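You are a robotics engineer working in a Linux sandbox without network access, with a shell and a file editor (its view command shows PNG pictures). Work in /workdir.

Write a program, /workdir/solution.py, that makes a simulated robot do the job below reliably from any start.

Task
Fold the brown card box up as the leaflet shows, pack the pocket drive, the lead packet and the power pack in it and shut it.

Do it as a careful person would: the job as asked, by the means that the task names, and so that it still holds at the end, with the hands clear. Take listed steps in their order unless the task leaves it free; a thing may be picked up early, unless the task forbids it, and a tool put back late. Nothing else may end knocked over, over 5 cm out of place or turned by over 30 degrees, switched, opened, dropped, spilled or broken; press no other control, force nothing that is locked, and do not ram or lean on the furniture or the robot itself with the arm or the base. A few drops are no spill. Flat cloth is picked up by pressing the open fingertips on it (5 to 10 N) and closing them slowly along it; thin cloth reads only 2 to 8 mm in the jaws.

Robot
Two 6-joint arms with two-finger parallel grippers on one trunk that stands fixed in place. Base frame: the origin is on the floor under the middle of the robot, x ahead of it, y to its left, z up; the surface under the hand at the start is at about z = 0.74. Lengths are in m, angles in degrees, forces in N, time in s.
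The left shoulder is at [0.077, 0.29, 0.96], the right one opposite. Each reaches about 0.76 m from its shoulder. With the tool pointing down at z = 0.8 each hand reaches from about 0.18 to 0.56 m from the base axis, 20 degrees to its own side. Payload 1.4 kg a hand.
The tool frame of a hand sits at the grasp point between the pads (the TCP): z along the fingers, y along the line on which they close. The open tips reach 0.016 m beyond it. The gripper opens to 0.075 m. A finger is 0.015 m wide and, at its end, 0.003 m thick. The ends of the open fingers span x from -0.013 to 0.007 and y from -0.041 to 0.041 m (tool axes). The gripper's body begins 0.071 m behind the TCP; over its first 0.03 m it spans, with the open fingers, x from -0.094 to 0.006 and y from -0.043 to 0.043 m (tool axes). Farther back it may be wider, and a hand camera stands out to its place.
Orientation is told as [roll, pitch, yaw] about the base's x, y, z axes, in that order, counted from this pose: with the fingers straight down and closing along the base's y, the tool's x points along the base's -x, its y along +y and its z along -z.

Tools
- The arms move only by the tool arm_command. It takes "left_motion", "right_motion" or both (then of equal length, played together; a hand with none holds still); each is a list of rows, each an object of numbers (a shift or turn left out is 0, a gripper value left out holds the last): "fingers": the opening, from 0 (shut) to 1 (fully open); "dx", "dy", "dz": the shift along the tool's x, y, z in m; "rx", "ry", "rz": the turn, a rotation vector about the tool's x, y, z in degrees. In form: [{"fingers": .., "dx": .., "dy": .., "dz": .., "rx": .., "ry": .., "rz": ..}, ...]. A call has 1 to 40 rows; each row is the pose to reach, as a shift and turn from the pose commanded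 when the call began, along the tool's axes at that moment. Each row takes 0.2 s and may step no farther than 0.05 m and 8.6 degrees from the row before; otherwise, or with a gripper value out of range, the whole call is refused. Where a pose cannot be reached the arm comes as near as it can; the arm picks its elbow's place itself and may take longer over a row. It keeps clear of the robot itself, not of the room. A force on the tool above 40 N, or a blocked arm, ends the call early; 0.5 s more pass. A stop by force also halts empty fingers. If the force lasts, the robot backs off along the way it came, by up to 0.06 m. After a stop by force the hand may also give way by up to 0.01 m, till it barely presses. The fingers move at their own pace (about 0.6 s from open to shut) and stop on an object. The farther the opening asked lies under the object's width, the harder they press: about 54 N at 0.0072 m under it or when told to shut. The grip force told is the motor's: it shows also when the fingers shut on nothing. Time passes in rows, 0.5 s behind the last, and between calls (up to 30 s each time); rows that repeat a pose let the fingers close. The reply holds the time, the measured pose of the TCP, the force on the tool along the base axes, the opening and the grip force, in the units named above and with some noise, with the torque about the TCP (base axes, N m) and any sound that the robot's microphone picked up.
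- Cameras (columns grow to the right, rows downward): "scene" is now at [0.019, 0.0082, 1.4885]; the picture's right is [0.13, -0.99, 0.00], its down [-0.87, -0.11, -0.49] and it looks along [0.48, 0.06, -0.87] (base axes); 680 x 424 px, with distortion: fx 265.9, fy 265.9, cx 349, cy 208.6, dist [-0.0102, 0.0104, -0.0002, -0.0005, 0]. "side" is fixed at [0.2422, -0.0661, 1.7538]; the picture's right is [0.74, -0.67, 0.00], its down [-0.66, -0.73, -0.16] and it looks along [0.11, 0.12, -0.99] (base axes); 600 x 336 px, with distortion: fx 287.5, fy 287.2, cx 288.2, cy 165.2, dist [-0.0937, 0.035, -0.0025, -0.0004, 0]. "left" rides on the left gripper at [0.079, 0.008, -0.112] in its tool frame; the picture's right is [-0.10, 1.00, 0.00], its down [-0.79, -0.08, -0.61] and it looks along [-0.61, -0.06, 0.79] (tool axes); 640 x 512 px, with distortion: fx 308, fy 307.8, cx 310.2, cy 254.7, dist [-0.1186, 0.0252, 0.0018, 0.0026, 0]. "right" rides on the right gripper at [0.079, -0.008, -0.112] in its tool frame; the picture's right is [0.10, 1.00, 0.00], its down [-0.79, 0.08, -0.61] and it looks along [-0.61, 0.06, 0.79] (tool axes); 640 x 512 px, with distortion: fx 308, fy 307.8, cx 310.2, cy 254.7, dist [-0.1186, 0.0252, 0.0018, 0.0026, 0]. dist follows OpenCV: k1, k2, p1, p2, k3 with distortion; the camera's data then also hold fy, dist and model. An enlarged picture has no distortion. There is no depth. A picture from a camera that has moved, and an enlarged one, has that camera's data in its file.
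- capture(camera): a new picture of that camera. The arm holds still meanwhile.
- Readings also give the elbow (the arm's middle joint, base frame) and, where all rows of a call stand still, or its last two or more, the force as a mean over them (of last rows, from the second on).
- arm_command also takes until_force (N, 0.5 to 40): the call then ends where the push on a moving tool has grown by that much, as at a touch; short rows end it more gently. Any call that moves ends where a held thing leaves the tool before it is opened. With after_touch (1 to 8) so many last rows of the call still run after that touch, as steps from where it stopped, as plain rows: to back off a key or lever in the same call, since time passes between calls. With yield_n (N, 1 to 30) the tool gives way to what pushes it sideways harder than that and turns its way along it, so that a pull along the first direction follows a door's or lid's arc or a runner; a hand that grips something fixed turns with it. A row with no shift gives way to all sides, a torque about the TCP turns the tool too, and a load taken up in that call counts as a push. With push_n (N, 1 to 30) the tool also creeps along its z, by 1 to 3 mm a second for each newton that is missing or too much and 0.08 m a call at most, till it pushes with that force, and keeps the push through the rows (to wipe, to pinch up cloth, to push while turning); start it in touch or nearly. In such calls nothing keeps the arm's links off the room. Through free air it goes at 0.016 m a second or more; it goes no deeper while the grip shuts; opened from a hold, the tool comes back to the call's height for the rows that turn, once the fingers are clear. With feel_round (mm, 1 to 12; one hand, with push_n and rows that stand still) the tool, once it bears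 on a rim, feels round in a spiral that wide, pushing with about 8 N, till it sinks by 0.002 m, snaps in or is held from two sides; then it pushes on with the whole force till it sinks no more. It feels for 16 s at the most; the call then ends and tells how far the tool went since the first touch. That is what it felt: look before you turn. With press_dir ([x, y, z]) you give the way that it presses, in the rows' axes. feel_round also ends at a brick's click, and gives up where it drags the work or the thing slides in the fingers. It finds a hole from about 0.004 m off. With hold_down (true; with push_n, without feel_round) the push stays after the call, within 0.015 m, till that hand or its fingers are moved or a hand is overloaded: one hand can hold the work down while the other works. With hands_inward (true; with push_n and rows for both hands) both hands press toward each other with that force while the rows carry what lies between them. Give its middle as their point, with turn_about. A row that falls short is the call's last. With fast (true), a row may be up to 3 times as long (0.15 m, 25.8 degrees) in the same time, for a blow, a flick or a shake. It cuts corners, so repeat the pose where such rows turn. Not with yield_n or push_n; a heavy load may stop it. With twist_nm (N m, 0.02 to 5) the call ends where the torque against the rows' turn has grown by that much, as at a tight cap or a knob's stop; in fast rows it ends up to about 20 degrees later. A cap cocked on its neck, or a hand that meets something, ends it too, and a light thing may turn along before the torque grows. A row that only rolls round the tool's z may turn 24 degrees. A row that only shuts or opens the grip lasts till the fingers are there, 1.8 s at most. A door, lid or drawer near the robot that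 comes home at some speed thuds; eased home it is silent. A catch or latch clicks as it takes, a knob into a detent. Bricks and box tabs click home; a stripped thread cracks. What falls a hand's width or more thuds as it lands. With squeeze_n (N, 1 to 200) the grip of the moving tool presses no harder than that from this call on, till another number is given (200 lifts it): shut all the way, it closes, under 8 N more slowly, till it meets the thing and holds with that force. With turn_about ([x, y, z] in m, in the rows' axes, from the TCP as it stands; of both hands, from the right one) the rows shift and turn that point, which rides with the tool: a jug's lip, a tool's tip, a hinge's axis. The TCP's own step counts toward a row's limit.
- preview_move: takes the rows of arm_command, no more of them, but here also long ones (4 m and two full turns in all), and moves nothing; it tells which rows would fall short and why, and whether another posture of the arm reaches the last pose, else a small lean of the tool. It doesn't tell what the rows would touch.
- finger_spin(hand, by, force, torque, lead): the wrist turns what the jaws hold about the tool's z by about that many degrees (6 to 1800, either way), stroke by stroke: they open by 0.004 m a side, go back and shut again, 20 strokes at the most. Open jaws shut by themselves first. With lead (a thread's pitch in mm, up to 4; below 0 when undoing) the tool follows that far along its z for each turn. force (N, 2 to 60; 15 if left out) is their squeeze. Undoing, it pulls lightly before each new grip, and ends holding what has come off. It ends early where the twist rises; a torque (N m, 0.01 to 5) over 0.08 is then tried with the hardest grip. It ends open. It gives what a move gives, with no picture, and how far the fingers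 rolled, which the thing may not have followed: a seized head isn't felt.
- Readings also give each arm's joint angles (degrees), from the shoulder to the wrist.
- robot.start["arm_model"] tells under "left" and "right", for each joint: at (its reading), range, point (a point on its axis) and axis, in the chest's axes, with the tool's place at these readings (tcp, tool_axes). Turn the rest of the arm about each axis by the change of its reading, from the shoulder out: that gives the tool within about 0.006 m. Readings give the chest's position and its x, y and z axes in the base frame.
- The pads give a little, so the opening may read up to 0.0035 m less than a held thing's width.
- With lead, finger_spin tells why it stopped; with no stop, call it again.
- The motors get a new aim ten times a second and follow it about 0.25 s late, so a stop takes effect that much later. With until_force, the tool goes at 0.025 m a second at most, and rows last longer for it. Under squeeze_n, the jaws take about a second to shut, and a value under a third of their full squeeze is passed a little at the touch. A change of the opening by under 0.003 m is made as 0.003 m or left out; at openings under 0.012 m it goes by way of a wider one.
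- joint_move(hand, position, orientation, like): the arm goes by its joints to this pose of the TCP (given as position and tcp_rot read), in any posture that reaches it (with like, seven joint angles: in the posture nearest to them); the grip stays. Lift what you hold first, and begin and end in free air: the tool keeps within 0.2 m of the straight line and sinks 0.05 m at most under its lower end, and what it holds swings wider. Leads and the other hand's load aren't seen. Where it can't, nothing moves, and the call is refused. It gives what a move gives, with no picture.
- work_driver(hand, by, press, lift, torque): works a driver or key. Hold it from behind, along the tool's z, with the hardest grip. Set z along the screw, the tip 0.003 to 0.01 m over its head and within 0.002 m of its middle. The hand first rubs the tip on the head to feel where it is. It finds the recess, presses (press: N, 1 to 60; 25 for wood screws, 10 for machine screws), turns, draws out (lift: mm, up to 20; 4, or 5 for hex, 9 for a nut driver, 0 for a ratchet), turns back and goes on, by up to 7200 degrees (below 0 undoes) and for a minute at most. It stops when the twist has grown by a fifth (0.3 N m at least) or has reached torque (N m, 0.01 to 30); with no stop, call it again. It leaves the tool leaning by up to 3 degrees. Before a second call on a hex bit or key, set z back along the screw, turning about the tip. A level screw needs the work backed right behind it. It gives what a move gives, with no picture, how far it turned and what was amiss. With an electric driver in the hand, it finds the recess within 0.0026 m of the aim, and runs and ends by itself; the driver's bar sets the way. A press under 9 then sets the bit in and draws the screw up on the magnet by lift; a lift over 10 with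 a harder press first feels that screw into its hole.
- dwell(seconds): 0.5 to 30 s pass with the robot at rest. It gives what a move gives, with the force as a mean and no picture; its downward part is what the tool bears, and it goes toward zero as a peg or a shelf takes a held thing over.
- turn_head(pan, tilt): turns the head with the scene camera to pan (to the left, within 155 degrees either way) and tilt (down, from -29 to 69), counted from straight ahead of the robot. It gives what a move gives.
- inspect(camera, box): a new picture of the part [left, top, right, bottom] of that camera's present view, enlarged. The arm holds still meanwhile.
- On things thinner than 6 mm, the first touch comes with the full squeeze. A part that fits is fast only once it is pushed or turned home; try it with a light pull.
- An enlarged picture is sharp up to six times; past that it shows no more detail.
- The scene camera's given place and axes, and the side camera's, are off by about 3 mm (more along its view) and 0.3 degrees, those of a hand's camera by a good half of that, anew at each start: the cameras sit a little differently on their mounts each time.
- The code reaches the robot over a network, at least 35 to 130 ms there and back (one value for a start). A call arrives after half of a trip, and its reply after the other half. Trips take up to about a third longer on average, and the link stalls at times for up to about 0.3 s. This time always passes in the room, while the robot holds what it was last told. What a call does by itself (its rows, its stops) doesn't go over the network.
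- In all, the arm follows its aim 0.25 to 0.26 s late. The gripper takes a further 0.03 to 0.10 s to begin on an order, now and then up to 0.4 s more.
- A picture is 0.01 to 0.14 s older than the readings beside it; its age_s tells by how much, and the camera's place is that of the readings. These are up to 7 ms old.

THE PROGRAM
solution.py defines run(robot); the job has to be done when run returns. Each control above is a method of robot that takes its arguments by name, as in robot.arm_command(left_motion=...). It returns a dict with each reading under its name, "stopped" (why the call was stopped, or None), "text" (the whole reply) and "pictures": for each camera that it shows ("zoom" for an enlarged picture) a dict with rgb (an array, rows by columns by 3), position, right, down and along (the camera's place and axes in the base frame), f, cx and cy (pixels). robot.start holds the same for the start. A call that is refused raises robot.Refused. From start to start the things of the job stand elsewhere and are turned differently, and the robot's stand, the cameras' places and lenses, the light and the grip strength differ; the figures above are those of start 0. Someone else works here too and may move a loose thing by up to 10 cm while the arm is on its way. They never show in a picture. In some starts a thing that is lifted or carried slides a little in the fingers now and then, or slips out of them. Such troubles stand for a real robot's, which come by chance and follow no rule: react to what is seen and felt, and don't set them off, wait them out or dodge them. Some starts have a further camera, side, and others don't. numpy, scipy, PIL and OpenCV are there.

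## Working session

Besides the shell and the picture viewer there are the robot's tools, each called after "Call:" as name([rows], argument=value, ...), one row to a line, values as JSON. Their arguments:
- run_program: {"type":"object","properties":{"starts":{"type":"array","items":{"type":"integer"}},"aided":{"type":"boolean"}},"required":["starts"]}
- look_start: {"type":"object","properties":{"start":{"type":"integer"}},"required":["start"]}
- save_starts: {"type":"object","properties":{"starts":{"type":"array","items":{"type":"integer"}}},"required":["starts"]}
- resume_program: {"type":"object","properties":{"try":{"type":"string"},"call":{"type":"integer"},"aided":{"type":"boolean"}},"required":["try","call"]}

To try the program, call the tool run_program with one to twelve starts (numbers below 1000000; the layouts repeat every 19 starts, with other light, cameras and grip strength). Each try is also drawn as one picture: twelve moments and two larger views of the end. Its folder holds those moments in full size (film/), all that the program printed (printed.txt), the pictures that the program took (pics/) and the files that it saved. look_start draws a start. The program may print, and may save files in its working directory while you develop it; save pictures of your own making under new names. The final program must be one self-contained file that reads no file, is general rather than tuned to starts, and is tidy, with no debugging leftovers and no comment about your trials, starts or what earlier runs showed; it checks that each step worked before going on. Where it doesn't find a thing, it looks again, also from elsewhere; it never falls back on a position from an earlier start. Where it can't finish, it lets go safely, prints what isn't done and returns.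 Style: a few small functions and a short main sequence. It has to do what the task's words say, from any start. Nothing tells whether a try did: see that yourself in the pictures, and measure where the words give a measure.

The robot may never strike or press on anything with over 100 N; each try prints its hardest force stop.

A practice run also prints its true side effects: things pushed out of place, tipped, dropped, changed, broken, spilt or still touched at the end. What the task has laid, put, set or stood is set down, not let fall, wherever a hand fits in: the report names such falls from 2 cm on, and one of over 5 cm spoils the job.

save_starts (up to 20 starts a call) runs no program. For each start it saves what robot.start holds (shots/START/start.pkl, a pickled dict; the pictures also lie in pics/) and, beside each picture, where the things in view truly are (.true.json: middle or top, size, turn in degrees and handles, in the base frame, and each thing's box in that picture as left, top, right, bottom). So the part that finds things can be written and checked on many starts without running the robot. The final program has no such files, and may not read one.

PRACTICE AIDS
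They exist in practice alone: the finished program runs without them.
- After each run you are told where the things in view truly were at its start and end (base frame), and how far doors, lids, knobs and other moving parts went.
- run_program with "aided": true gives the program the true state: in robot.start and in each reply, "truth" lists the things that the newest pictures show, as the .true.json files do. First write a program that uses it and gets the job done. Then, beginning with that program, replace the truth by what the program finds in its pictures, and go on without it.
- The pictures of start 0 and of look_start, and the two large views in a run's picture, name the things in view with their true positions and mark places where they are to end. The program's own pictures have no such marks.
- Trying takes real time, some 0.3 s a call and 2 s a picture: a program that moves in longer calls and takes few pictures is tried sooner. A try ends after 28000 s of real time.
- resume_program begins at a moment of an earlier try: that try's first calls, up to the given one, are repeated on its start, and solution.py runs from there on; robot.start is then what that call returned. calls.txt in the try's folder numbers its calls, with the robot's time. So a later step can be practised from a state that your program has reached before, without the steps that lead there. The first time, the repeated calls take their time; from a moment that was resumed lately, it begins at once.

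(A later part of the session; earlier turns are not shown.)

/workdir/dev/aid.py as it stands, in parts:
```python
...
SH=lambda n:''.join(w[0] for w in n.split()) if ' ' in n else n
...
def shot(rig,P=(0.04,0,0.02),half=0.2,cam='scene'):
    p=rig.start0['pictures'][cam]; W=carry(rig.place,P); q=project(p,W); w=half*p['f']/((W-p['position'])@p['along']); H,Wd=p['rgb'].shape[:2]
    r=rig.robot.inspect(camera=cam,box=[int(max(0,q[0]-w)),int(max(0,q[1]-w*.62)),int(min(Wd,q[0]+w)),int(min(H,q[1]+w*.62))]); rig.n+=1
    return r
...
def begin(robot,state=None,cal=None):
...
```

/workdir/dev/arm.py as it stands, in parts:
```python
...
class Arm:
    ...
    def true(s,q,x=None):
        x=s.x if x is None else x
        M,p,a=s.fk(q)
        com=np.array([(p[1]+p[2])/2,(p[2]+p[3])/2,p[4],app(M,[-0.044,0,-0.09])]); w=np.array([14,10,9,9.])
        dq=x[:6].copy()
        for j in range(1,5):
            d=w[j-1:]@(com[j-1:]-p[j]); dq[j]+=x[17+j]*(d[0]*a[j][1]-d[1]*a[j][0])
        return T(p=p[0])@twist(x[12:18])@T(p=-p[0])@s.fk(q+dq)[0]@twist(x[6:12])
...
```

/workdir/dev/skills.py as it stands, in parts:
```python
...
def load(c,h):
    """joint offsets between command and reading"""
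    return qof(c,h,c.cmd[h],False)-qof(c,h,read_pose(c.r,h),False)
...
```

```bash
cd /workdir && cat dev/src/30_rig.py dev/src/50_skills.py dev/aid.py dev/build.sh
```

```text
class Rig:
    """The robot, moved along lists of joint positions, and what is known of the table."""

    def __init__(self, robot):
        self.robot, self.reading = robot, robot.start
        chest = np.array(robot.start['chest position'])
        self.arms = {hand: Arm(robot.start['arm_model'][hand], chest) for hand in HANDS}
        self.aim = {hand: self.joints(hand) for hand in HANDS}
        self.opening = {hand: robot.start[f'{hand}_width'] for hand in HANDS}
        self.place, self.angles, self.things = None, {}, {}
        self.fixtures = [(pose(place=(0.5, 0, TABLE - 0.5)), np.array([1, 1, 0.5])),
                         (pose(place=(0, 0, 0.835)), np.array([0.17, 0.4, 0.025]))]
        self.clicks = 0

    def joints(self, hand):
        rotation = Rotation.from_euler('xyz', self.reading[f'{hand}_tcp_rot'], degrees=True).as_matrix()
        return self.arms[hand].inverse(pose(rotation @ DOWN, self.reading[f'{hand}_position']))[0]

    def tool(self, hand):
        return self.arms[hand].true_pose(self.joints(hand))

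    def note(self, reply):
        self.reading = reply
        self.clicks += 'click' in reply['text']

    def wait(self, seconds):
        self.note(self.robot.dwell(seconds=seconds))

    def jump(self, hand, joints):
        """Go through free air to these joints; the robot's own aim is then known exactly."""
        tool = self.arms[hand].forward(joints)[0]
        angles = Rotation.from_matrix(tool[:3, :3] @ DOWN).as_euler('xyz', degrees=True)
        self.note(self.robot.joint_move(hand=hand, position=tool[:3, 3].tolist(), orientation=angles.tolist()))
        self.aim[hand] = joints

    def run(self, hand, path, step=0.01, opening=None, **options):
        """Follow joint positions in rows of `step`; `opening` is one value or one for each of them."""
        arm, rows = self.arms[hand], []
        joints, width = self.aim[hand], self.opening[hand]
        widths = np.broadcast_to(width if opening is None else opening, len(path))
        for goal, goal_width in zip(path, widths):
            count = 1
            while True:
                between = np.linspace(joints, goal, count + 1)
                tools = [arm.forward(q)[0] for q in between]
                moves = np.array([mismatch(a, b) for a, b in zip(tools[1:], tools)])
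                excess = max(np.linalg.norm(moves[:, :3], axis=1).max() / step,
                             np.degrees(np.linalg.norm(moves[:, 3:], axis=1).max()) / min(8, step * 500))
                if excess <= 1:
                    break
                count = max(count + 1, int(np.ceil(count * excess)))
            rows += zip(between[1:], tools[1:], np.linspace(width, goal_width, count + 1)[1:])
            joints, width = goal, goal_width
        for first in range(0, len(rows), 40):
            start, motion = inv(arm.forward(self.aim[hand])[0]), []
            for joints, tool, width in rows[first:first + 40]:
                move = mismatch(start @ tool, np.eye(4))
                values = [*move[:3], *np.degrees(move[3:]), min(width / MAX_OPENING, 1)]
                motion.append(dict(zip(('dx', 'dy', 'dz', 'rx', 'ry', 'rz', 'fingers'), map(float, values))))
            self.note(self.robot.arm_command(**{f'{hand}_motion': motion}, **options))
            self.aim[hand], self.opening[hand] = joints, width
            if self.reading['stopped'] or any(key.startswith(f'{hand} hand') for key in self.reading):
                self.aim[hand] = self.joints(hand)
                raise Setback(f"the {hand} hand was stopped: {self.reading['stopped'] or 'out of reach'}")

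    def go(self, hand, tools, step=0.01, opening=None, force=None, point=TIP, **options):
        """Move through true poses, pushing with `force` at the tool's `point`."""
        tools = np.reshape(tools, (-1, 4, 4))
        forces = [None] * len(tools) if force is None else np.broadcast_to(force, (len(tools), 3))
        self.run(hand, [self.arms[hand].joints_for(tool, push, point) for tool, push in zip(tools, forces)],
                 step, opening, **options)

    def grip(self, hand, opening, **options):
        self.run(hand, [self.aim[hand]] * 4, opening=opening, **options)


# ---------------------------------------------------------------- planning

def orientations(most=65):
    """A grid of tool rotations that point downward, and for each the direction up to the wrist."""
    leans = [(a, b, 0) for a in range(-70, 71, 10) for b in range(-70, 71, 10) if np.hypot(a, b) <= most]
    tilts = Rotation.from_rotvec(leans, degrees=True).as_matrix()
    grid = (tilts[:, None] @ turn(Z, np.arange(-160.0, 161, 20)) @ DOWN).reshape(-1, 3, 3)
    return grid, -grid[:, :, 2]


def degrees_between(a, b):
    return np.degrees(np.arccos(np.clip(unit(a) @ unit(b), -1, 1)))


def crowding(rig, balls, angles, touch=(), others=None):
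    """How far the balls reach into their margin round the obstacles: 0 is clear, 1 is touching."""
    centres, radii = balls[..., :3], balls[..., 3]
    margin = np.r_[np.clip(0.002 - (hand_balls(0)[:, 2] - TIP[2]) * 0.16, 0, 0.02), [0.025] * 6]
    blocks = dict(enumerate(rig.fixtures), **rig.things)
    if rig.place is not None:
        blocks.update({name: panel_block(name, frame) for name, frame in panel_frames(rig.place, angles).items()})
    worst = np.zeros(radii.shape)
    for name, block in blocks.items():
        depth = 1 - (block_distance(centres, block) - radii) / margin
        if name in touch:
            depth[..., :FINGER_BALLS] = 0
        elif name in (0, 'floor') or name in PANELS and abs(block[0][2, 3] - TABLE) < CARD:
            depth[..., :FINGER_BALLS] -= 0.003 / margin[:FINGER_BALLS]
        worst = np.maximum(worst, depth)
    if others is not None:
        squares = (centres ** 2).sum(-1)[..., None] + (others[:, :3] ** 2).sum(-1) - 2 * centres @ others[:, :3].T
        gaps = (np.sqrt(np.abs(squares)) - others[:, 3]).min(-1) - radii
        worst = np.maximum(worst, 1 - gaps / 0.03)
    return worst.max(-1)


def choose(rig, hand, paths, taste, opening, states=None, touch=(), others=None):
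    """The best of some paths (candidates x steps of poses), by taste, joint slack and clearance."""
    arm = rig.arms[hand]
    joints, slack, _ = arm.inverse(paths)
    slack = np.where(np.abs(np.diff(joints, axis=1)).max((1, 2), initial=0) < 1.5, slack.min(1), -1)
    cost = np.where(slack > 4, taste + 3 * np.maximum(14 - slack, 0), np.inf)
    order = np.argsort(cost)[:np.isfinite(cost).sum()]
    best, least = None, np.inf
    for first in range(0, len(order), 24):
        batch = order[first:first + 24]
        if cost[batch[0]] >= least:
            break
        balls = arm.balls(paths[batch], opening)[1]
        crowd = np.max([crowding(rig, balls[:, k], states[k] if states else rig.angles, touch, others)
                        for k in range(paths.shape[1])], 0)
        total = np.where(crowd < 1, cost[batch] + 80 * crowd ** 2, np.inf)
        if total.min() < least:
            best, least = batch[total.argmin()], total.min()
    if best is None:
        raise Setback(f'the {hand} hand has no clear way')
    return best, least


def swept(rig, hand, path, opening):
    """A thinned set of balls over all that an arm passes through on a path."""
    balls = rig.arms[hand].balls(np.reshape(path, (-1, 4, 4)), opening)[1].reshape(-1, 4)
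    return balls[np.unique(np.round(balls / (0.012, 0.012, 0.012, 0.01)), axis=0, return_index=True)[1]]


def standing(rig, hand):
    return swept(rig, hand, rig.tool(hand), rig.opening[hand])


def travel(rig, hand, goal, opening=None, touch=()):
    """Move through free air to a true pose, by the clearest of a few routes."""
    arm, start, others = rig.arms[hand], rig.tool(hand), standing(rig, OTHER[hand])
    width = max(rig.opening[hand], opening or 0)
    routes = []
    for rise, drop in itertools.product((0, 0.06, 0.13), repeat=2):
        stops = [shifted(start, Z * rise), shifted(goal, Z * drop), goal]
        joints, slack, _ = arm.inverse(np.array([start] + stops))
        if slack[1:3].min() < min(2, slack[0] - 1e-6) and rise + drop:
            continue
        way = np.concatenate([np.linspace(a, b, n + 2)[1:-1] for a, b, n in zip(joints, joints[1:], (1, 9, 1))])
        balls = arm.balls(np.array([arm.forward(q)[0] for q in way]), width)[1]
        crowd = crowding(rig, balls, rig.angles, touch, others).max()
        routes.append((crowd + rise + drop, len(routes), stops[0 if rise else 1:3 if drop else 2]))
        if crowd < 0.05:
            break
    rig.go(hand, min(routes)[2], step=0.04, opening=opening)


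# ---------------------------------------------------------------- handling the card

ABOVE = 0.07
FLEX = 0.0002  # m per N that the fingertips give way unseen by the joints


def rest_pose(hand):
    return pose(turn(Z, -SIGN[hand] * 20) @ DOWN, (0.27, SIGN[hand] * 0.33, 0.99))


def park(rig, hand):
    travel(rig, hand, shifted(rest_pose(hand), -0.004 * Z))
    rig.jump(hand, rig.arms[hand].joints_for(rest_pose(hand)))


def finger_point(opening, side):
    """The end of one finger's pad, in the tool frame."""
    return TIP + Y * side * opening / 2


def set_on(tools, height, opening=0.0):
    """The poses moved up or down until the fingers' lowest point is at that height."""
    finger = hand_balls(opening)[:FINGER_BALLS]
    lowest = (carry(tools, finger[:, :3])[..., 2] - finger[:, 3]).min(-1)
    return pose(place=np.multiply.outer(height - lowest, Z)) @ tools


def raised(tools, height=ABOVE):
    return shifted(tools, Z * height)


def plan_hold(rig, hand, panel, spots, others, angles=None):
    """A pose in which the shut fingers press a panel down at one of the spots, clear of `others`."""
    angles = rig.angles if angles is None else angles
    grid, up = orientations(45)
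    frame = panel_frames(rig.place, angles)[panel]
    tools = np.concatenate([set_on(pose(grid, carry(frame, (*spot, 0)), TIP), TABLE + CARD) for spot in spots])
    taste = np.concatenate([0.5 * degrees_between(up, Z) + 8 * i for i in range(len(spots))])
    paths = np.stack([raised(tools), tools], 1)
    best, cost = choose(rig, hand, paths, taste, 0, [angles] * 2, (panel,), others)
    return tools[best], cost


def press(rig, hand, tool, force=22, point=TIP):
    rig.go(hand, raised(tool, 0.01), step=0.015)
    rig.go(hand, [raised(tool, 0.001), tool], step=0.003, force=[(0, 0, 0), (0, 0, -force)], point=point)


def lift_off(rig, hand, tool, height=ABOVE):
    rig.go(hand, tool, step=0.006)
    rig.go(hand, raised(tool, height), step=0.02)


def with_hold(rig, hand, path, opening, work, panel='floor', spots=((0, 0),), angles=None):
    """Do `work` with one hand, which starts at path[0], while the other presses a panel down."""
    holder = OTHER[hand]
    spots = [(x, y + SIGN[holder] * shift) for x, y in spots for shift in (0, 0.025, 0.05)]
    hold = plan_hold(rig, holder, panel, spots, swept(rig, hand, path, opening), angles)[0]
    travel(rig, holder, raised(hold), 0)
    press(rig, holder, hold)
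    travel(rig, hand, path[0], opening)
    work()
    park(rig, hand)
    lift_off(rig, holder, hold)
    park(rig, holder)


def plan_pry(rig, hand, panel, crease, spots, normal, angle):
    """The path on which one pad leans on a flat panel's edge and lifts it by friction."""
    opening, outward = 0.04, rig.place[:3, :3] @ unit((*normal, 0))
    along = np.cross(outward, Z)
    states = [{**rig.angles, crease: a} for a in [0] * 3 + list(np.linspace(0, angle, 7))]
    frames = np.array([panel_frames(rig.place, state)[panel] for state in states])
    paths, taste, points = [], [], []
    for (rank, spot), side, lean, tilt in itertools.product(enumerate(spots), (1, -1), (15, 8), range(-45, 46, 5)):
        rotation = turn(along, -lean) @ turn(outward, tilt) @ np.array([side * np.cross(outward, -Z), side * outward, -Z]).T
        corner = 0.005 * np.sign(-rotation[2, 0]) * min(abs(tilt) / 10, 1)
        point = finger_point(opening, side) + X * corner
        edge = carry(frames, (*spot, 0.0))
        edge[:3] += np.outer((0.007, 0.007, 0.005), outward) + np.outer((ABOVE, 0.007, 0), Z)
        paths.append(np.concatenate([pose(rotation, edge, point), [pose(rotation, edge[-1] + outward * 0.025, point)]]))
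        taste.append(0.6 * abs(tilt) + 2 * (15 - lean) + 5 * rank)
        points.append(point)
    paths = np.array(paths)
    near = [name for name, (parent, *_) in PANELS.items() if name == panel or name == crease or parent == crease]
    best, cost = choose(rig, hand, paths, np.array(taste), opening, states + [rig.angles], near)
    return cost, paths[best], points[best], frames[:, :3, :3] @ unit((*normal, 0)), frames[:, :3, 2]


def pry(rig, hand, panel, crease, spots, normal, angle, push=7.0, lift=1.5):
    _, path, point, outward, upward = plan_pry(rig, hand, panel, crease, spots, normal, angle)
    path = np.concatenate([path, [raised(path[-1], 0.04)]])

    def work():
        rig.go(hand, path[1], step=0.02)
        rig.go(hand, path[[2, 3, 3]], step=0.008, point=point,
               force=[-3 * Z, -3 * outward[3] - 4 * Z, -push * outward[3] - 4 * Z])
        share = np.minimum(np.linspace(0, 2.5, 7)[1:], 1)[:, None]
        rig.go(hand, path[4:10], step=0.006, point=point, force=-push * outward[4:] + lift * share * upward[4:])
        rig.go(hand, path[10:], step=0.02)

    with_hold(rig, hand, path, 0.04, work)


def plan_fold(rig, hand, panel, spots, states, prefer, touch=(), others=None):
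    """The path on which the shut fingers get under a panel and push it through the states."""
    grid, up = orientations()
    frames = [panel_frames(rig.place, state)[panel] for state in states]
    finger = hand_balls(0)[:FINGER_BALLS]
    low, high = PANELS[panel][3].min(0), PANELS[panel][3].max(0)

    def overlap(tools, frame):
        local = carry(inv(frame) @ tools, finger[:, :3])
        under = ((local[..., :2] > low - finger[:, 3:]) & (local[..., :2] < high + finger[:, 3:])).all(-1)
        return np.where(under, local[..., 2] + finger[:, 3], -0.01).max(-1)

    paths, taste = [], []
    for rank, spot in enumerate(spots):
        steps, gaps = [], []
        for frame in frames:
            tools = pose(grid, carry(frame, (*spot, 0.0)), TIP)
            gaps.append(overlap(tools, frame))
            tools = pose(place=-np.outer(gaps[-1] + (0 if steps else 0.005), frame[:3, 2])) @ tools
            grounded = set_on(tools, TABLE + 0.0015)
            steps.append(np.where((grounded[:, 2, 3] > tools[:, 2, 3])[:, None, None], grounded, tools))
        back = (up + 0.3 * frames[0][:3, :3] @ np.cross(Z, PANELS[panel][2])) * (1, 1, 0)
        outside = pose(place=0.03 * unit(back + 1e-9)) @ steps[0]
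        paths.append(np.stack([raised(outside), outside] + steps, 1))
        taste.append(0.5 * degrees_between(up, rig.place[:3, :3] @ prefer) + 1500 * np.mean(gaps, 0)
                     + 4000 * np.maximum(overlap(steps[0], frames[0]), 0) + 5 * rank
                     + np.where(overlap(outside, frames[0]) > -0.004, np.inf, 0))
    paths = np.concatenate(paths)
    best, cost = choose(rig, hand, paths, np.concatenate(taste), 0, states[:1] * 2 + states, (panel, *touch), others)
    return cost, paths[best], np.array([frame[:3, 2] for frame in frames])


def push_along(rig, hand, path, directions, force, most, point=TIP, settle=1, opening=None):
    """Follow a path against a resistance, learning from the lag how hard to push along `directions`."""
    arm = rig.arms[hand]
    steps = list(range(len(path))) + [len(path) - 1] * settle
    for k in steps:
        tool, direction = path[k], directions[k]
        rig.go(hand, shifted(tool, direction * force * FLEX), step=0.006, force=direction * force, point=point,
               opening=None if opening is None else opening[k])
        lag = (carry(tool, point) - carry(rig.tool(hand), point)) @ direction + force * FLEX
        give = ((arm.levers(rig.joints(hand), point) @ direction) ** 2 / STIFFNESS).sum()
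        force = float(np.clip(force + 0.8 * lag / give, 0, most))
        TRACE(rig, hand, k, lag, force)
    return force


def TRACE(*a):
    pass


def bending(rig, crease, angle, step=15):
    """States from a crease's present angle on to the given one."""
    now = rig.angles.get(crease, 0)
    return [{**rig.angles, crease: a} for a in np.linspace(now, angle, int(abs(angle - now) / step) + 2)]


def fold(rig, hand, panel, spots, states, prefer, force, most, dwell=10, touch=(), **holding):
    """Push a panel through the states and keep it there while the crease sets."""
    _, path, normals = plan_fold(rig, hand, panel, spots, states, prefer, touch)

    def work():
        rig.go(hand, path[1], step=0.015)
        rig.go(hand, path[2], step=0.006)
        push_along(rig, hand, path[3:], normals[1:], force, most)
        rig.wait(dwell)
        rig.go(hand, shifted(path[-1], -0.015 * normals[-1]), step=0.005)
        rig.go(hand, raised(shifted(path[-1], -0.02 * normals[-1])), step=0.01)

    with_hold(rig, hand, np.concatenate([path, [raised(path[-1])]]), 0, work, **holding)


def plan_side(rig, hand, ear):
    """The path on which the fingers pinch an upright ear and swing its side wall up by it."""
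    side, s = f'{hand} side', SIGN[hand]
    states = [{**state, ear: 90} for state in bending(rig, side, 91, 12)]
    spot = (np.sign(PANELS[ear][1][0]) * 0.1036, s * 0.123, CARD / 2)
    spots = np.array([carry(panel_frames(rig.place, state)[ear], spot) for state in states])
    swing = np.array([state[side] - states[0][side] for state in states])
    paths, taste = [], []
    for yaw, first, share, pitch in itertools.product((90, -90), range(-10, 41, 10), (0.2, 0.4, 0.6), range(-20, 21, 5)):
        rotations = rig.place[:3, :3] @ turn(X * s, share * swing - first) @ turn(Y, pitch) @ turn(Z, yaw) @ DOWN
        tools = pose(rotations, spots, (0, 0, 0.007))
        paths.append(np.concatenate([[raised(tools[0])], tools, [raised(tools[-1])]]))
        taste.append(2.5 * abs(pitch) + 30 * (0.6 - share))
    paths = np.array(paths)
    best, cost = choose(rig, hand, paths, np.array(taste), 0.03, states[:1] + states + states[-1:], (ear,))
    hinge = carry(rig.place, PANELS[side][1])
    return cost, paths[best], unit(np.cross(rig.place[:3, 0] * s, spots - hinge))


def raise_side(rig, hand, ear):
    _, path, directions = plan_side(rig, hand, ear)

    def work():
        rig.go(hand, path[1], step=0.01)
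        rig.grip(hand, 0, squeeze_n=10)
        push_along(rig, hand, path[2:-1], directions[1:], 5, 11, point=(0, 0, 0.007), settle=2)
        rig.wait(10)
        rig.go(hand, path[-2:-5:-1], step=0.006)
        rig.grip(hand, 0.03, squeeze_n=200)
        rig.go(hand, raised(path[-4]), step=0.015)

    with_hold(rig, hand, path, 0.03, work)


# ---------------------------------------------------------------- handling the things

def plan_carry(rig, hand, name, goals, lift):
    """Tool poses to take a thing up and to set it down at one of the goals, and the opening."""
    frame, half = rig.things[name]
    paths, taste, openings = [], [], []
    for yaw, pitch in itertools.product(range(0, 360, 90), range(-50, 51, 5)):
        width = 2 * half[0 if yaw % 180 else 1]
        if width < MAX_OPENING - 0.012:
            grasp = set_on(frame @ pose(turn(Z, yaw) @ turn(Y, pitch) @ DOWN, point=(0, 0, 0.008)), TABLE + 0.005)
            for (rank, goal), half_turn in itertools.product(enumerate(goals), (0, 180)):
                drop = goal @ pose(turn(Z, half_turn)) @ inv(frame) @ grasp
                paths.append([raised(grasp), grasp, raised(grasp, lift), raised(drop, lift), drop, raised(drop)])
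                swing = np.degrees(np.linalg.norm(mismatch(drop, grasp)[3:]))
                taste.append(0.8 * abs(pitch) + 0.1 * swing + 3 * rank)
                openings.append(width)
    paths, plans = np.array(paths), []
    for width in set(openings):
        try:
            best, cost = choose(rig, hand, paths, np.where(np.array(openings) == width, taste, np.inf),
                                width + 0.008, touch=(name,))
            plans.append((cost, width, paths[best]))
        except Setback:
            pass
    if not plans:
        raise Setback(f'the {hand} hand cannot take the {name}')
    return min(plans, key=lambda plan: plan[0])


def move_thing(rig, hand, name, goals, lift):
    _, width, path = plan_carry(rig, hand, name, goals, lift)
    travel(rig, hand, path[0], min(width + 0.025, MAX_OPENING))
    rig.go(hand, path[1], step=0.012)
    rig.grip(hand, 0, squeeze_n=12)
    rig.go(hand, path[2:5], step=0.012)
    rig.grip(hand, width + 0.008)
    rig.go(hand, path[5], step=0.015, squeeze_n=200)
    park(rig, hand)


"""practice only: truth and printing"""
import pickle, sys
import sol
from sol import *
np.set_printoptions(precision=1,suppress=True,linewidth=200)
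ITEMS={'pocket drive':(0.098,0.054,0.017),'lead packet':(0.1,0.042,0.022),'power pack':(0.06,0.042,0.026)}
SH=lambda n:''.join(w[0] for w in n.split()) if ' ' in n else n
def truth(r):
    B=None;ang={};things={};z=None
    for t in r.get('truth') or []:
        n=t['name'].replace('brown card box ','').replace('lid wing','wing').replace('lid flap','flap')
        if n=='brown card box': B=flat_pose(*t['centre'][:2],t['yaw']+90); z=(t['centre'][2],t['tilt'])
        elif 'now' in t: ang[n]=t['now']
        elif n in ITEMS: things[n]=(pose(turn(Z,t['yaw']),t['centre']),np.array(ITEMS[n])/2)
    return B,ang,things,z
def project(p,P):
    c=(np.asarray(P,float)-p['position'])@np.array([p['right'],p['down'],p['along']]).T
    return c[...,:2]/c[...,2:]*p['f']+(p['cx'],p['cy'])
def shot(rig,P=(0.04,0,0.02),half=0.2,cam='scene'):
    p=rig.start0['pictures'][cam]; W=carry(rig.place,P); q=project(p,W); w=half*p['f']/((W-p['position'])@p['along']); H,Wd=p['rgb'].shape[:2]
    r=rig.robot.inspect(camera=cam,box=[int(max(0,q[0]-w)),int(max(0,q[1]-w*.62)),int(min(Wd,q[0]+w)),int(min(H,q[1]+w*.62))]); rig.n+=1
    return r
def say(rig,tag,r=None):
    B,ang,_,z=truth(r or rig.reading); t=f'{rig.n} {tag}: '+' '.join(f'{SH(k)}={v:.0f}' for k,v in sorted(ang.items()) if abs(v)>1.5)
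    if B is not None:
        D=inv(rig.place)@B; t+=f' box {D[:2,3]*1e3} {yaw_of(D):.0f}'+(f' {z}' if z[1] or z[0]>0.742 else '')
    print(t)
def look(rig,tag='',focus=(),half=0.15):
    rs=[shot(rig,(0.03,0,0.02),half)]; seen=set(truth(rs[0])[1])|set(truth(rs[0])[2])
    for n in focus:
        if n not in seen:
            P=carry(inv(rig.place),rig.things[n][0][:3,3] if n in ITEMS else panel_block(n,panel_frames(rig.place,rig.angles)[n])[0][:3,3])
            rs.append(shot(rig,P,0.09)); seen|=set(truth(rs[-1])[1])|set(truth(rs[-1])[2])
    r={'truth':sum([r['truth'] for r in rs],[])}; say(rig,tag,r); B,ang,things,z=truth(r)
    if B is not None: rig.place=B
    rig.angles.update(ang); rig.things.update(things)
    pickle.dump({k:v for k,v in rig.__dict__.items() if k not in('robot','note','reading')},open(f'state_{rig.n}.pkl','wb'))
def focus(rig,n):
    shot(rig,carry(inv(rig.place),panel_block(n,panel_frames(rig.place,rig.angles)[n])[0][:3,3]),0.1)
def begin(robot,state=None,cal=None):
    if state:
        rig=Rig.__new__(Rig); rig.__dict__.update(pickle.load(open(state,'rb'))); rig.robot=robot; rig.reading=robot.start
    else:
        rig=Rig(robot); rig.start0=robot.start; rig.n=0
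        rig.place,rig.angles,rig.things,_=truth(robot.start)
        far=max(carry(rig.place,(0.2894,v,0))[0] for v in (-.076,.076))
        rig.fixtures.append((pose(place=(far+0.025+0.5,0,1)),np.array([0.5,1,1])))
        if cal:
            c=pickle.load(open(cal,'rb'))
            for h in HANDS: rig.arms[h].errors=c[h]
    def note(r):
        Rig.note(rig,r); rig.n+=1
        for l in r['text'].split('\n'):
            if any(w in l for w in('sound','click','thud','heard')): print('   ',rig.n,l)
    rig.note=note
    return rig
def trace(rig,hand,k,lag,force): say(rig,f'   k{k} lag {lag*1e3:.1f} f {force:.1f}')
#!/bin/sh
cd /workdir/dev; cat src/*.py > sol.py; python3 -c "import sol"
```

```bash
cd /workdir && ls runs runs/017_start0 runs/017_start0/pics && cat runs/017_start0/printed.txt | tail -30 && cat runs/017_start0/calls.txt | tail -20 && cat dev/model.py dev/base.py
```

```text
runs:
002_start0
003_start13
004_start13
005_start0
006_start0
007_start0
008_start0
009_start0
010_start0
011_start0
012_start0
013_start0
014_start0
015_start0
016_start0
017_start0

runs/017_start0:
calls.txt
film
film.png
pics
printed.txt
solution.py
state_11.pkl
state_27.pkl

runs/017_start0/pics:
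000_left.json
000_left.png
000_right.json
000_right.png
000_scene.json
000_scene.png
000_side.json
000_side.png
013_zoom.json
013_zoom.png
033_zoom.json
033_zoom.png
034_zoom.json
034_zoom.png
11 cleared:  box [0. 0.] 0
27 pried left back ear:  box [0. 0.] 0
8 13.9 s arm_command
9 15.6 s arm_command
10 16.4 s joint_move
11 16.5 s inspect
12 19.6 s arm_command
13 21.1 s arm_command
14 24.5 s arm_command
15 27.1 s arm_command
16 28.5 s arm_command
17 30.3 s arm_command
18 33.1 s arm_command
19 34.8 s arm_command
20 37.2 s arm_command
21 38.0 s joint_move
22 39.6 s arm_command
23 41.1 s arm_command
24 44.0 s arm_command
25 44.8 s joint_move
26 44.9 s inspect
27 45.0 s inspect
from base import *
TH=0.0026
def _m(P): return [(u,-v) for u,v in P]
def _sym(P): return P+_m(P)[::-1]
# name: parent, hinge point (u,v), hinge axis, outline (mm)
_side=[(-70.6,96.7),(-71.4,99.8),(-71.4,139.4),(71.4,139.4),(71.4,99.8),(70.6,96.7)]
_fe=[(-70.6,99.8),(-126.2,99.8),(-126.2,127.8),(-106,137.8),(-70.6,137.8)]
_be=[(70.6,99.8),(70.6,137.8),(101.6,137.8),(121.4,127.5),(121.4,99.8)]
_wing=[(123.5,92),(125.5,100),(131.5,108),(143,116.5),(161.5,126.6),(234.7,126.6),(247.5,92)]
PANELS={
 'base':(None,(0,0),(1,0),_sym([(-74,96.7),(74,96.7)])),
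 'ls':('base',(0,96.7),(1,0),_side), 'rs':('base',(0,-96.7),(-1,0),_m(_side)[::-1]),
 'lfe':('ls',(-70.6,0),(0,1),_fe), 'rfe':('rs',(-70.6,0),(0,1),_m(_fe)[::-1]),
 'lbe':('ls',(70.6,0),(0,-1),_be), 'rbe':('rs',(70.6,0),(0,-1),_m(_be)[::-1]),
 'fw':('base',(-74,0),(0,1),_sym([(-117,98.2),(-74,98.2)])),
 'wt':('fw',(-116.5,0),(0,1),_sym([(-124,93.6),(-117,93.8)])),
 'iw':('wt',(-123.8,0),(0,1),_sym([(-164.5,36),(-167.5,38),(-167.5,69),(-164.5,71),(-164.5,91),(-124,93.6)])),
 'bw':('base',(74,0),(0,-1),_sym([(74,96.6),(117.2,96.6)])),
 'lid':('bw',(116.5,0),(0,-1),_sym([(117.2,93),(254.6,93)])),
 'lw':('lid',(0,92),(1,0),_wing), 'rw':('lid',(0,-92),(-1,0),_m(_wing)[::-1]),
 'flap':('lid',(253.7,0),(0,-1),_sym([(254,86.4),(289.4,75.6)])),
}
def frames(ang):
    F={}
    for n,(par,h,ax,_) in PANELS.items():
        if par is None: F[n]=np.eye(4); continue
        R=rot([ax[0],ax[1],0],ang.get(n,0.)); c=np.array([h[0]/1e3,h[1]/1e3,TH/2])
        F[n]=F[par]@T(R,c-R@c)
    return F
def flat_outline(step=0.004):
    """points and outward normals of the flat blank's free edges"""
    polys={n:np.array(v[3],np.float32) for n,v in PANELS.items()}
    P,N=[],[]
    for n,Q in polys.items():
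        for a,b in zip(Q,np.roll(Q,-1,0)):
            L=np.linalg.norm(b-a); k=int(L/1e3/step)
            if k<1: continue
            nn=np.array([-(b-a)[1],(b-a)[0]])/L
            for s in (np.arange(k)+.5)/k:
                p=a+(b-a)*s
                if any(cv2.pointPolygonTest(W,tuple(map(float,p+nn*d)),False)>=0 for W in polys.values() for d in (2,5,8)): continue
                P.append([*p/1e3,0]); N.append([*nn,0])
    return np.array(P),np.array(N)
def redness(rgb):
    g=cv2.GaussianBlur(rgb.astype(np.float32),(0,0),0.8)
    return (g[...,0]-g[...,1])/(g[...,0]+g[...,1]+30)
def sample(img,q):
    return cv2.remap(img,q[...,0].astype(np.float32),q[...,1].astype(np.float32),cv2.INTER_LINEAR,borderMode=cv2.BORDER_CONSTANT,borderValue=float('nan'))
def twist(x): return T(Rot.from_rotvec(x[3:]).as_matrix(),x[:3])
OUT=flat_outline()
def fit_flat(p,C,ranges=(40,30,20,12,8,5,4,4)):
    """C: camera pose in the box frame; returns refined pose"""
    a=redness(p['rgb']); P0,N0=OUT
    for R in ranges:
        P=P0.copy(); P[:,2]=np.where(((C[:3,3]-P)*N0).sum(1)>0,TH*0.5,TH)
        front=(P-C[:3,3])@C[:3,2]>0.03
        c=(P-C[:3,3])@C[:3,:3]; front&=np.hypot(c[:,0],c[:,1])<1.5*c[:,2]
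        q=project(p,P,C); t=project(p,P+np.cross([0,0,1],N0)*1e-3,C)-q
        n=np.stack([-t[:,1],t[:,0]],1); n/=np.linalg.norm(n,axis=1)[:,None]
        n*=np.sign((n*(project(p,P+N0*1e-3,C)-q)).sum(1))[:,None]
        s=np.arange(-R-4,R+4.1,0.5); prof=sample(a,q[:,None]+n[:,None]*s[None,:,None])
        ins,out=prof[:,:-12],prof[:,12:]
        sc=np.nan_to_num(np.minimum(ins-0.02,-out+0.0),nan=-1)
        g=np.nan_to_num(prof[:,4:-8]-prof[:,8:-4],nan=-1)
        g=np.where(sc>0.01,g,-1)*(1-0.3*(s[6:-6]/R)**2)
        k=g.argmax(1); i=np.arange(len(k)); ok=(g[i,k]>0.025)&front&(k>0)&(k<g.shape[1]-1)
        kk=np.clip(k,1,g.shape[1]-2); y0,y1,y2=g[i,kk-1],g[i,kk],g[i,kk+1]
        d=s[6:-6][k]+np.where((y0>0)&(y2>0),0.25*(y0-y2)/np.minimum(y0-2*y1+y2,-1e-6),0)
        if ok.sum()<15: return C,0,9
        tgt=q+n*d[:,None]; P,n,tgt=P[ok],n[ok],tgt[ok]
        for it in range(4):
            f=lambda x:((project(p,P,C@twist(x))-tgt)*n).sum(1)
            r=f(np.zeros(6)); J=np.stack([(f(e*1e-5)-r)/1e-5 for e in np.eye(6)],1)
            w=1/(1+(r/(R/5))**2)
            pri=np.diag([1/0.002**2]*3+[1/0.1**2]*3)*(R/10)**2 if R>8 else np.eye(6)*1e-3
            x=-np.linalg.solve(J.T@(J*w[:,None])+pri,J.T@(w*r)); C=C@twist(x)
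    inl=np.abs(r)<1.2
    fit_flat.info=J[inl].T@J[inl]
    return C,int(inl.sum()),float(np.sqrt(np.mean(r[inl]**2)))
def draw(p,C,ang={},scale=1,col=(255,0,255),gamma=0.8):
    im=cv2.resize(((p['rgb']/255.)**gamma*255).astype(np.uint8),None,fx=scale,fy=scale,interpolation=cv2.INTER_CUBIC)
    F=frames(ang)
    for n,v in PANELS.items():
        Q=np.array(v[3])/1e3; Q=np.concatenate([np.linspace(a,b,6) for a,b in zip(Q,np.roll(Q,-1,0))])
        P=app(F[n],np.c_[Q,np.full(len(Q),TH/2)]); c=(P-C[:3,3])@C[:3,:3]
        if (np.hypot(c[:,0],c[:,1])>2*c[:,2]).any(): continue
        q=(project(p,P,C)+.5)*scale-.5
        cv2.polylines(im,[(q*16).astype(np.int32)],True,col,1,cv2.LINE_AA,4)
    return im
import numpy as np, cv2, pickle, os, sys, time
from scipy.spatial.transform import Rotation as Rot
R0 = np.diag([-1., 1., -1.])
def rot(axis, deg):
    a = {'x':[1,0,0],'y':[0,1,0],'z':[0,0,1]}[axis] if isinstance(axis,str) else axis
    a=np.asarray(a,float)
    return Rot.from_rotvec(np.radians(deg)*a/np.linalg.norm(a)).as_matrix()
def rpy_to_R(rpy): return Rot.from_euler('xyz', rpy, degrees=True).as_matrix() @ R0
def R_to_rpy(R): return Rot.from_matrix(R @ R0.T).as_euler('xyz', degrees=True)
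def T(R=np.eye(3), p=(0,0,0)):
    M=np.eye(4); M[:3,:3]=R; M[:3,3]=p; return M
def inv(M): return T(M[:3,:3].T, -M[:3,:3].T@M[:3,3])
def app(M,P): return np.asarray(P,float)@M[:3,:3].T+M[:3,3]
def cam_pose(p): return T(np.array([p['right'],p['down'],p['along']],float).T, p['position'])
def project(p, P, M=None):
    M = cam_pose(p) if M is None else M
    c=(np.asarray(P,float)-M[:3,3])@M[:3,:3]
    x,y=c[...,0]/c[...,2],c[...,1]/c[...,2]
    if p.get('dist') is not None:
        k1,k2,p1,p2,k3=p['dist']; r=x*x+y*y; g=1+r*(k1+r*(k2+r*k3))
        x,y=x*g+2*p1*x*y+p2*(r+2*x*x), y*g+p1*(r+2*y*y)+2*p2*x*y
    return np.stack([p['f']*x+p['cx'], p.get('fy',p['f'])*y+p['cy']],-1)
def load_pic(path):
    import json
    p=json.load(open(path[:-4]+'.json')); p['rgb']=cv2.imread(path)[:,:,::-1].copy(); return p
def rectify(p, B, z, ur, vr, res, M=None):
    u=np.arange(ur[1],ur[0],-res); v=np.arange(vr[1],vr[0],-res)
    U,V=np.meshgrid(u,v,indexing='ij')
    q=project(p, app(B,np.stack([U,V,np.full_like(U,z)],-1)),M).astype(np.float32)
    return cv2.remap(p['rgb'],q[...,0],q[...,1],cv2.INTER_CUBIC)
```

View /workdir/start0/pics/000_scene.png

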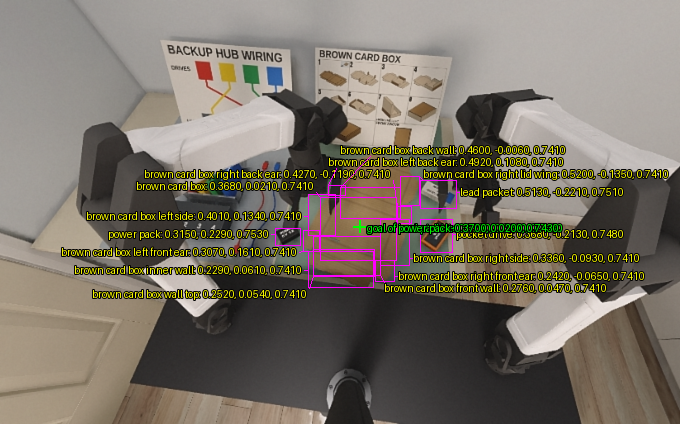

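View /workdir/runs/017_start0/pics/033_zoom.png

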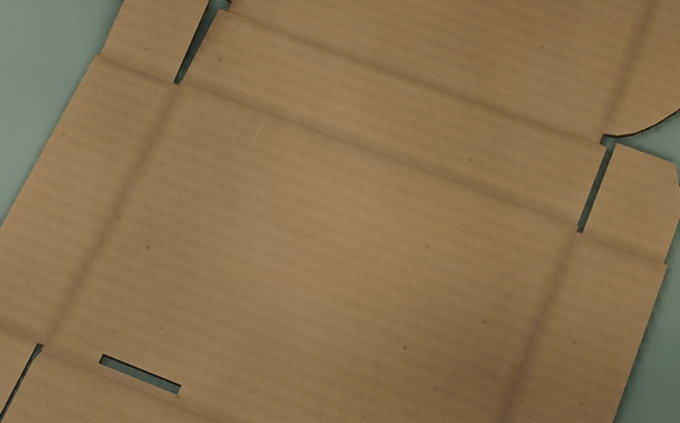

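View /workdir/runs/017_start0/pics/034_zoom.png

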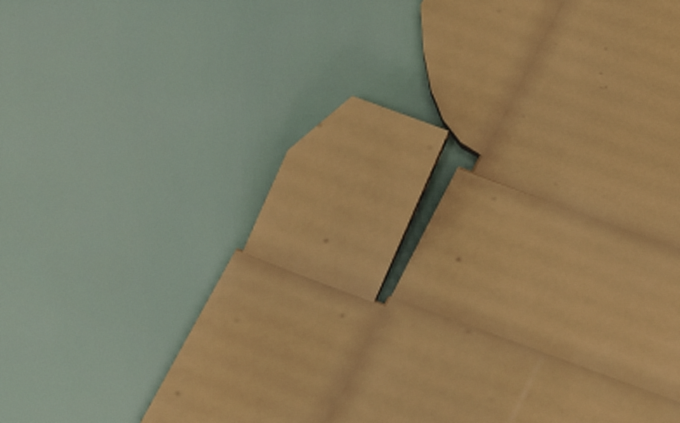

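```bash
cd /workdir && cat runs/017_start0/pics/033_zoom.json; python3 -c "
import json
t=json.load(open('shots/0/'+[f for f in __import__('os').listdir('shots/0') if 'scene' in f and 'true' in f][0])) if any('true' in f for f in __import__('os').listdir('shots/0')) else None
print(t if t is None else json.dumps(t)[:3000])
"; ls shots/0 pics | head -30
```

```text
{"position": [0.019, 0.0082, 1.4885], "right": [0.1256, -0.9921, 0.0], "down": [-0.8675, -0.1098, -0.4852], "along": [0.4814, 0.0609, -0.8744], "f": 1862.9, "cx": 245.1, "cy": 159.4, "age_s": 0.122}None
pics:

shots/0:
pics
start.pkl
```

```bash
cd /workdir && cat > solution.py <<'EOF'
import sys; sys.path.insert(0,'/workdir/dev')
from aid import *
def names(r): return ' '.join(SH(t['name'].replace('brown card box ',''))+('=%.0f'%t['now'] if 'now' in t else '') for t in r['truth'])
def run(robot):
    rig=begin(robot,state='/workdir/runs/017_start0/state_27.pkl')
    print('start',names(robot.start))
    print('dwell',names(robot.dwell(seconds=0.5)))
    for c in ('scene','left','right','side'):
        print(c,names(robot.capture(camera=c)))
    print('zoom',names(shot(rig,(0.1,0.12,0),0.05)))
    r=shot(rig,(0.03,0,0),0.3); print('zoom',names(r))
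    print(r['truth'][:3]); print(r['text'][-600:])
EOF
```

```text
(no output)
```

Call:
resume_program(try="017_start0", call=27, aided=true)

```text
start 0: the program ran to its end; ended at 46 s after 7 calls; force stops 0; side effects: none; picture: runs/018_start0/film.png
truly, at the start (base frame, m): brown card box middle [0.368, 0.021, 0.741], turned -106.0 degrees; pocket drive middle [0.368, -0.213, 0.748], turned 147.0 degrees; brown card box inside top [0.37, 0.02, 0.743], turned -106.0 degrees; lead packet middle [0.513, -0.221, 0.751], turned 63.0 degrees; power pack middle [0.315, 0.229, 0.753], turned -51.0 degrees; brown card box left front ear middle [0.307, 0.161, 0.741], turned to -0.0 degrees (shut 90.0, open 0.0); brown card box front wall middle [0.276, 0.047, 0.741], turned to -0.0 degrees (shut 90.0, open 0.0); brown card box wall top middle [0.252, 0.054, 0.741], turned to -0.0 degrees (shut 90.0, open 0.0); brown card box left side middle [0.401, 0.134, 0.741], turned to 0.0 degrees (shut 90.0, open 0.0); brown card box inner wall middle [0.229, 0.061, 0.741], turned to 0.0 degrees (shut 90.0, open 0.0); brown card box right side middle [0.336, -0.093, 0.741], turned to 0.0 degrees (shut 90.0, open 0.0); brown card box right back ear middle [0.427, -0.119, 0.741], turned to 0.0 degrees (shut 90.0, open 0.0); brown card box right front ear middle [0.242, -0.065, 0.741], turned to -0.0 degrees (shut 90.0, open 0.0); brown card box left back ear middle [0.492, 0.108, 0.741], turned to 0.0 degrees (shut 90.0, open 0.0); brown card box right lid wing middle [0.52, -0.135, 0.741], turned to 0.0 degrees (shut 90.0, open 0.0); brown card box back wall middle [0.46, -0.006, 0.741], turned to -0.0 degrees (shut 90.0, open 0.0)
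truly, at the end (base frame, m): brown card box middle [0.368, 0.021, 0.742], turned -106.0 degrees; pocket drive middle [0.368, -0.213, 0.748], turned 147.0 degrees; brown card box inside top [0.37, 0.02, 0.743], turned -106.0 degrees; lead packet middle [0.513, -0.221, 0.751], turned 63.0 degrees; power pack middle [0.323, 0.26, 0.753], turned -51.0 degrees; blue usb plug middle [0.25, 0.328, 0.744], turned -90.0 degrees; red usb plug middle [0.25, 0.37, 0.744], turned -90.0 degrees; blue usb lead middle [0.405, 0.315, 0.743]; red usb lead middle [0.405, 0.357, 0.743]; usb hub middle [0.323, 0.5, 0.764], turned -90.0 degrees; brown card box left front ear middle [0.307, 0.161, 0.742], turned to -0.0 degrees (shut 90.0, open 0.0); drive bank middle [0.462, 0.5, 0.785], turned -90.0 degrees; brown card box left side middle [0.401, 0.134, 0.742], turned to 0.8 degrees (shut 90.0, open 0.0); brown card box right side middle [0.336, -0.093, 0.742], turned to 0.0 degrees (shut 90.0, open 0.0); brown card box right back ear middle [0.427, -0.119, 0.742], turned to 0.0 degrees (shut 90.0, open 0.0); brown card box right front ear middle [0.242, -0.065, 0.742], turned to 0.0 degrees (shut 90.0, open 0.0)
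truly, parts that move: brown card box left front ear turns from 90 (shut) to 0 (open) degrees: -0 at the start, -0 to -0 on the way, -0 at the end; brown card box front wall turns from 90 (shut) to 0 (open) degrees: -0 at the start, -0 to -0 on the way, 0 at the end; brown card box wall top turns from 90 (shut) to 0 (open) degrees: -0 at the start, -0 to -0 on the way, -0 at the end; brown card box left side turns from 90 (shut) to 0 (open) degrees: 0 at the start, 0 to 0.8 on the way, 0.8 at the end; brown card box inner wall turns from 90 (shut) to 0 (open) degrees: 0 at the start, 0 to 0 on the way, -0 at the end; brown card box right side turns from 90 (shut) to 0 (open) degrees: 0 at the start, 0 to 0 on the way, 0 at the end; brown card box right back ear turns from 90 (shut) to 0 (open) degrees: 0 at the start, 0 to 0 on the way, 0 at the end; brown card box right front ear turns from 90 (shut) to 0 (open) degrees: -0 at the start, -0 to -0 on the way, 0 at the end
start bcb pd inside lp pp bup rup bul rul uh lfe=-0 db ls=1 rs=0 rbe=0 rfe=0
dwell bcb pd inside lp pp bup rup bul rul uh lfe=-0 db ls=1 rs=0 rbe=0 rfe=0
scene bcb pd inside lp pp bup rup bul rul uh lfe=-0 db ls=1 rs=0 rbe=0 rfe=0
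left bcb pd inside lp pp bup rup bul rul uh lfe=-0 db ls=1 rs=0 rbe=0 rfe=0
right bcb pd inside lp pp bup rup bul rul uh lfe=-0 db ls=1 rs=0 rbe=0 rfe=0
side bcb pd inside lp pp bup rup bul rul uh lfe=-0 db ls=1 rs=0 rbe=0 rfe=0
zoom bcb pd inside lp pp bup rup bul rul uh lfe=-0 db ls=1 rs=0 rbe=0 rfe=0
zoom bcb pd inside lp pp bup rup bul rul uh lfe=-0 db ls=1 rs=0 rbe=0 rfe=0
[{'name': 'brown card box', 'centre': [0.368, 0.021, 0.742], 'size': [0.193, 0.148, 0.003], 'yaw': -106.0, 'tilt': 0, 'foot_top_z': [0.74, 0.743]}, {'name': 'pocket drive', 'centre': [0.368, -0.213, 0.748], 'size': [0.098, 0.054, 0.017], 'yaw': 147.0, 'tilt': 0, 'foot_top_z': [0.74, 0.757]}, {'name': 'brown card box inside', 'top': [0.37, 0.02, 0.743], 'size': [0.166, 0.111], 'yaw': -106.0}]
3.57 times; it has an f, cx and cy of its own
```

```bash
cd /workdir
ls shots/0/pics; cat dev/sheet.py; python3 - <<'EOF'
import pickle,json,numpy as np
for s in range(19):
    st=pickle.load(open(f'shots/{s}/start.pkl','rb')); t=json.load(open(f'shots/{s}/pics/000_scene.true.json'))
    t=t if isinstance(t,list) else t['things']
    b=[x for x in t if x['name']=='brown card box'][0]; p=st['pictures']['scene']
    print(s,b['centre'],round(b['yaw']+90),np.round(p['position'],3),st['head pan, tilt'],round(p['f']),np.round(st['chest position'],3),[ (x['name'][:3],x['centre'][:2]) for x in t if x['name'] in('pocket drive','lead packet','power pack')])
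print(np.round(pickle.load(open('dev/cal0.pkl','rb'))['left']*1e3,1)); print(np.round(pickle.load(open('dev/cal0.pkl','rb'))['right']*1e3,1))
print(st['arm_model']['left']['range'])
EOF
```

```text
000_left.json
000_left.png
000_left.true.json
000_right.json
000_right.png
000_right.true.json
000_scene.json
000_scene.png
000_scene.true.json
000_side.json
000_side.png
000_side.true.json
import sys,cv2,numpy as np,glob
# sheet.py out cols scale [x0 y0 x1 y1|-] files...
out,cols,sc=sys.argv[1],int(sys.argv[2]),float(sys.argv[3]); crop=sys.argv[4]; fs=sys.argv[5:]
ims=[]
for f in fs:
    im=cv2.imread(f)
    if crop!='-': a,b,c,d=map(int,crop.split(',')); im=im[b:d,a:c]
    im=cv2.resize(im,None,fx=sc,fy=sc,interpolation=cv2.INTER_CUBIC if sc>1 else cv2.INTER_AREA)
    im=((im/255.)**0.8*255).astype(np.uint8); cv2.putText(im,f.split('/')[-1][:-4],(3,14),0,0.5,(0,255,255),1); ims.append(im)
H,W=max(i.shape[0] for i in ims),max(i.shape[1] for i in ims)
ims=[cv2.copyMakeBorder(i,0,H-i.shape[0],0,W-i.shape[1],0) for i in ims]
while len(ims)%cols: ims.append(np.zeros_like(ims[0]))
cv2.imwrite(out,np.vstack([np.hstack(ims[i:i+cols]) for i in range(0,len(ims),cols)]))
0 [0.368, 0.021, 0.741] -16 [0.019 0.008 1.488] [7.2, 61.0] 266 [-0.   -0.    0.96] [('poc', [0.368, -0.213]), ('lea', [0.513, -0.221]), ('pow', [0.315, 0.229])]
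1 [0.32, 0.042, 0.741] -11 [ 0.02  -0.     1.489] [-0.4, 60.7] 286 [-0.   -0.    0.96] [('poc', [0.287, -0.222]), ('lea', [0.518, -0.22]), ('pow', [0.487, 0.214])]
2 [0.31, -0.031, 0.741] 2 [ 0.015 -0.004  1.484] [-3.6, 64.6] 359 [0.   0.   0.96] [('poc', [0.456, -0.272]), ('lea', [0.261, -0.271]), ('pow', [0.306, 0.197])]
3 [0.48, -0.101, 0.741] -12 [ 0.022 -0.014  1.492] [-11.6, 57.7] 302 [0.   0.   0.96] [('poc', [0.373, -0.311]), ('lea', [0.541, -0.316]), ('pow', [0.539, 0.113])]
4 [0.384, -0.019, 0.741] -26 [0.016 0.005 1.485] [4.9, 64.0] 269 [ 0.   -0.    0.96] [('poc', [0.323, -0.254]), ('lea', [0.544, -0.293]), ('pow', [0.31, 0.201])]
5 [0.39, -0.028, 0.741] -8 [ 1.500e-02 -1.000e-03  1.484e+00] [-0.9, 64.6] 269 [0.   0.   0.96] [('poc', [0.297, -0.254]), ('lea', [0.495, -0.249]), ('pow', [0.561, 0.122])]
6 [0.307, 0.045, 0.741] -11 [ 0.017 -0.     1.486] [-0.2, 62.9] 310 [ 0.   -0.    0.96] [('poc', [0.267, -0.172]), ('lea', [0.569, -0.171]), ('pow', [0.44, 0.293])]
7 [0.429, -0.025, 0.741] 21 [ 0.019 -0.017  1.49 ] [-14.6, 59.4] 292 [0.   0.   0.96] [('poc', [0.4, -0.261]), ('lea', [0.604, -0.241]), ('pow', [0.528, 0.193])]
8 [0.309, 0.044, 0.741] -10 [0.01  0.012 1.481] [11.6, 67.6] 353 [ 0.   -0.    0.96] [('poc', [0.259, -0.159]), ('lea', [0.39, -0.148]), ('pow', [0.381, 0.279])]
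9 [0.342, -0.055, 0.741] -15 [ 0.016 -0.004  1.485] [-3.8, 64.0] 286 [-0.    0.    0.96] [('poc', [0.334, -0.317]), ('lea', [0.471, -0.325]), ('pow', [0.466, 0.149])]
10 [0.404, -0.036, 0.741] -9 [ 0.019 -0.017  1.49 ] [-14.3, 59.6] 353 [-0.    0.    0.96] [('poc', [0.446, -0.271]), ('lea', [0.593, -0.271]), ('pow', [0.457, 0.172])]
11 [0.336, -0.066, 0.741] 19 [ 0.018 -0.002  1.487] [-1.6, 61.9] 342 [0.   0.   0.96] [('poc', [0.392, -0.264]), ('lea', [0.59, -0.226]), ('pow', [0.328, 0.149])]
12 [0.329, 0.049, 0.741] 18 [ 0.016 -0.002  1.486] [-1.4, 63.5] 302 [0.   0.   0.96] [('poc', [0.26, -0.175]), ('lea', [0.534, -0.116]), ('pow', [0.423, 0.257])]
13 [0.417, 0.084, 0.741] 9 [0.023 0.005 1.492] [4.0, 58.1] 352 [-0.    0.    0.96] [('poc', [0.426, -0.117]), ('lea', [0.612, -0.09]), ('pow', [0.603, 0.322])]
14 [0.368, -0.008, 0.741] 13 [0.016 0.009 1.486] [8.2, 63.6] 292 [ 0.   -0.    0.96] [('poc', [0.405, -0.213]), ('lea', [0.563, -0.213]), ('pow', [0.357, 0.264])]
15 [0.327, 0.092, 0.741] 18 [0.017 0.004 1.486] [3.9, 63.0] 297 [-0.   -0.    0.96] [('poc', [0.32, -0.132]), ('lea', [0.472, -0.109]), ('pow', [0.547, 0.295])]
16 [0.333, 0.051, 0.741] 10 [0.015 0.008 1.485] [7.1, 64.2] 342 [ 0.   -0.    0.96] [('poc', [0.261, -0.16]), ('lea', [0.566, -0.159]), ('pow', [0.407, 0.297])]
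17 [0.342, 0.002, 0.741] 7 [0.02  0.007 1.489] [6.1, 60.6] 287 [0.   0.   0.96] [('poc', [0.234, -0.234]), ('lea', [0.496, -0.188]), ('pow', [0.485, 0.23])]
18 [0.33, -0.056, 0.741] -16 [ 0.019 -0.008  1.488] [-6.9, 61.0] 299 [ 0.   -0.    0.96] [('poc', [0.289, -0.265]), ('lea', [0.494, -0.293]), ('pow', [0.521, 0.178])]
[ -2.9 -12.7   6.4 -61.5  -2.6  23.3   0.2   1.3   0.4  -4.3  -3.8  -7.2
 -12.   -0.1   1.1   5.5  -5.7   0.7   1.    0.    6.6   7.4]
[ -1.1  13.8  -3.5  28.7  -5.9  35.5  -0.1  -0.9  -1.3  -0.2  -2.6   9.9
  11.3  -2.6  -0.6   4.5 -19.3  -0.3   0.5   2.5   6.6  15.3]
[[-148.0, 173.0], [-88.0, 118.0], [0.0, 0.0], [2.0, 175.0], [-88.0, 88.0], [2.0, 178.0], [-118.0, 118.0]]
```

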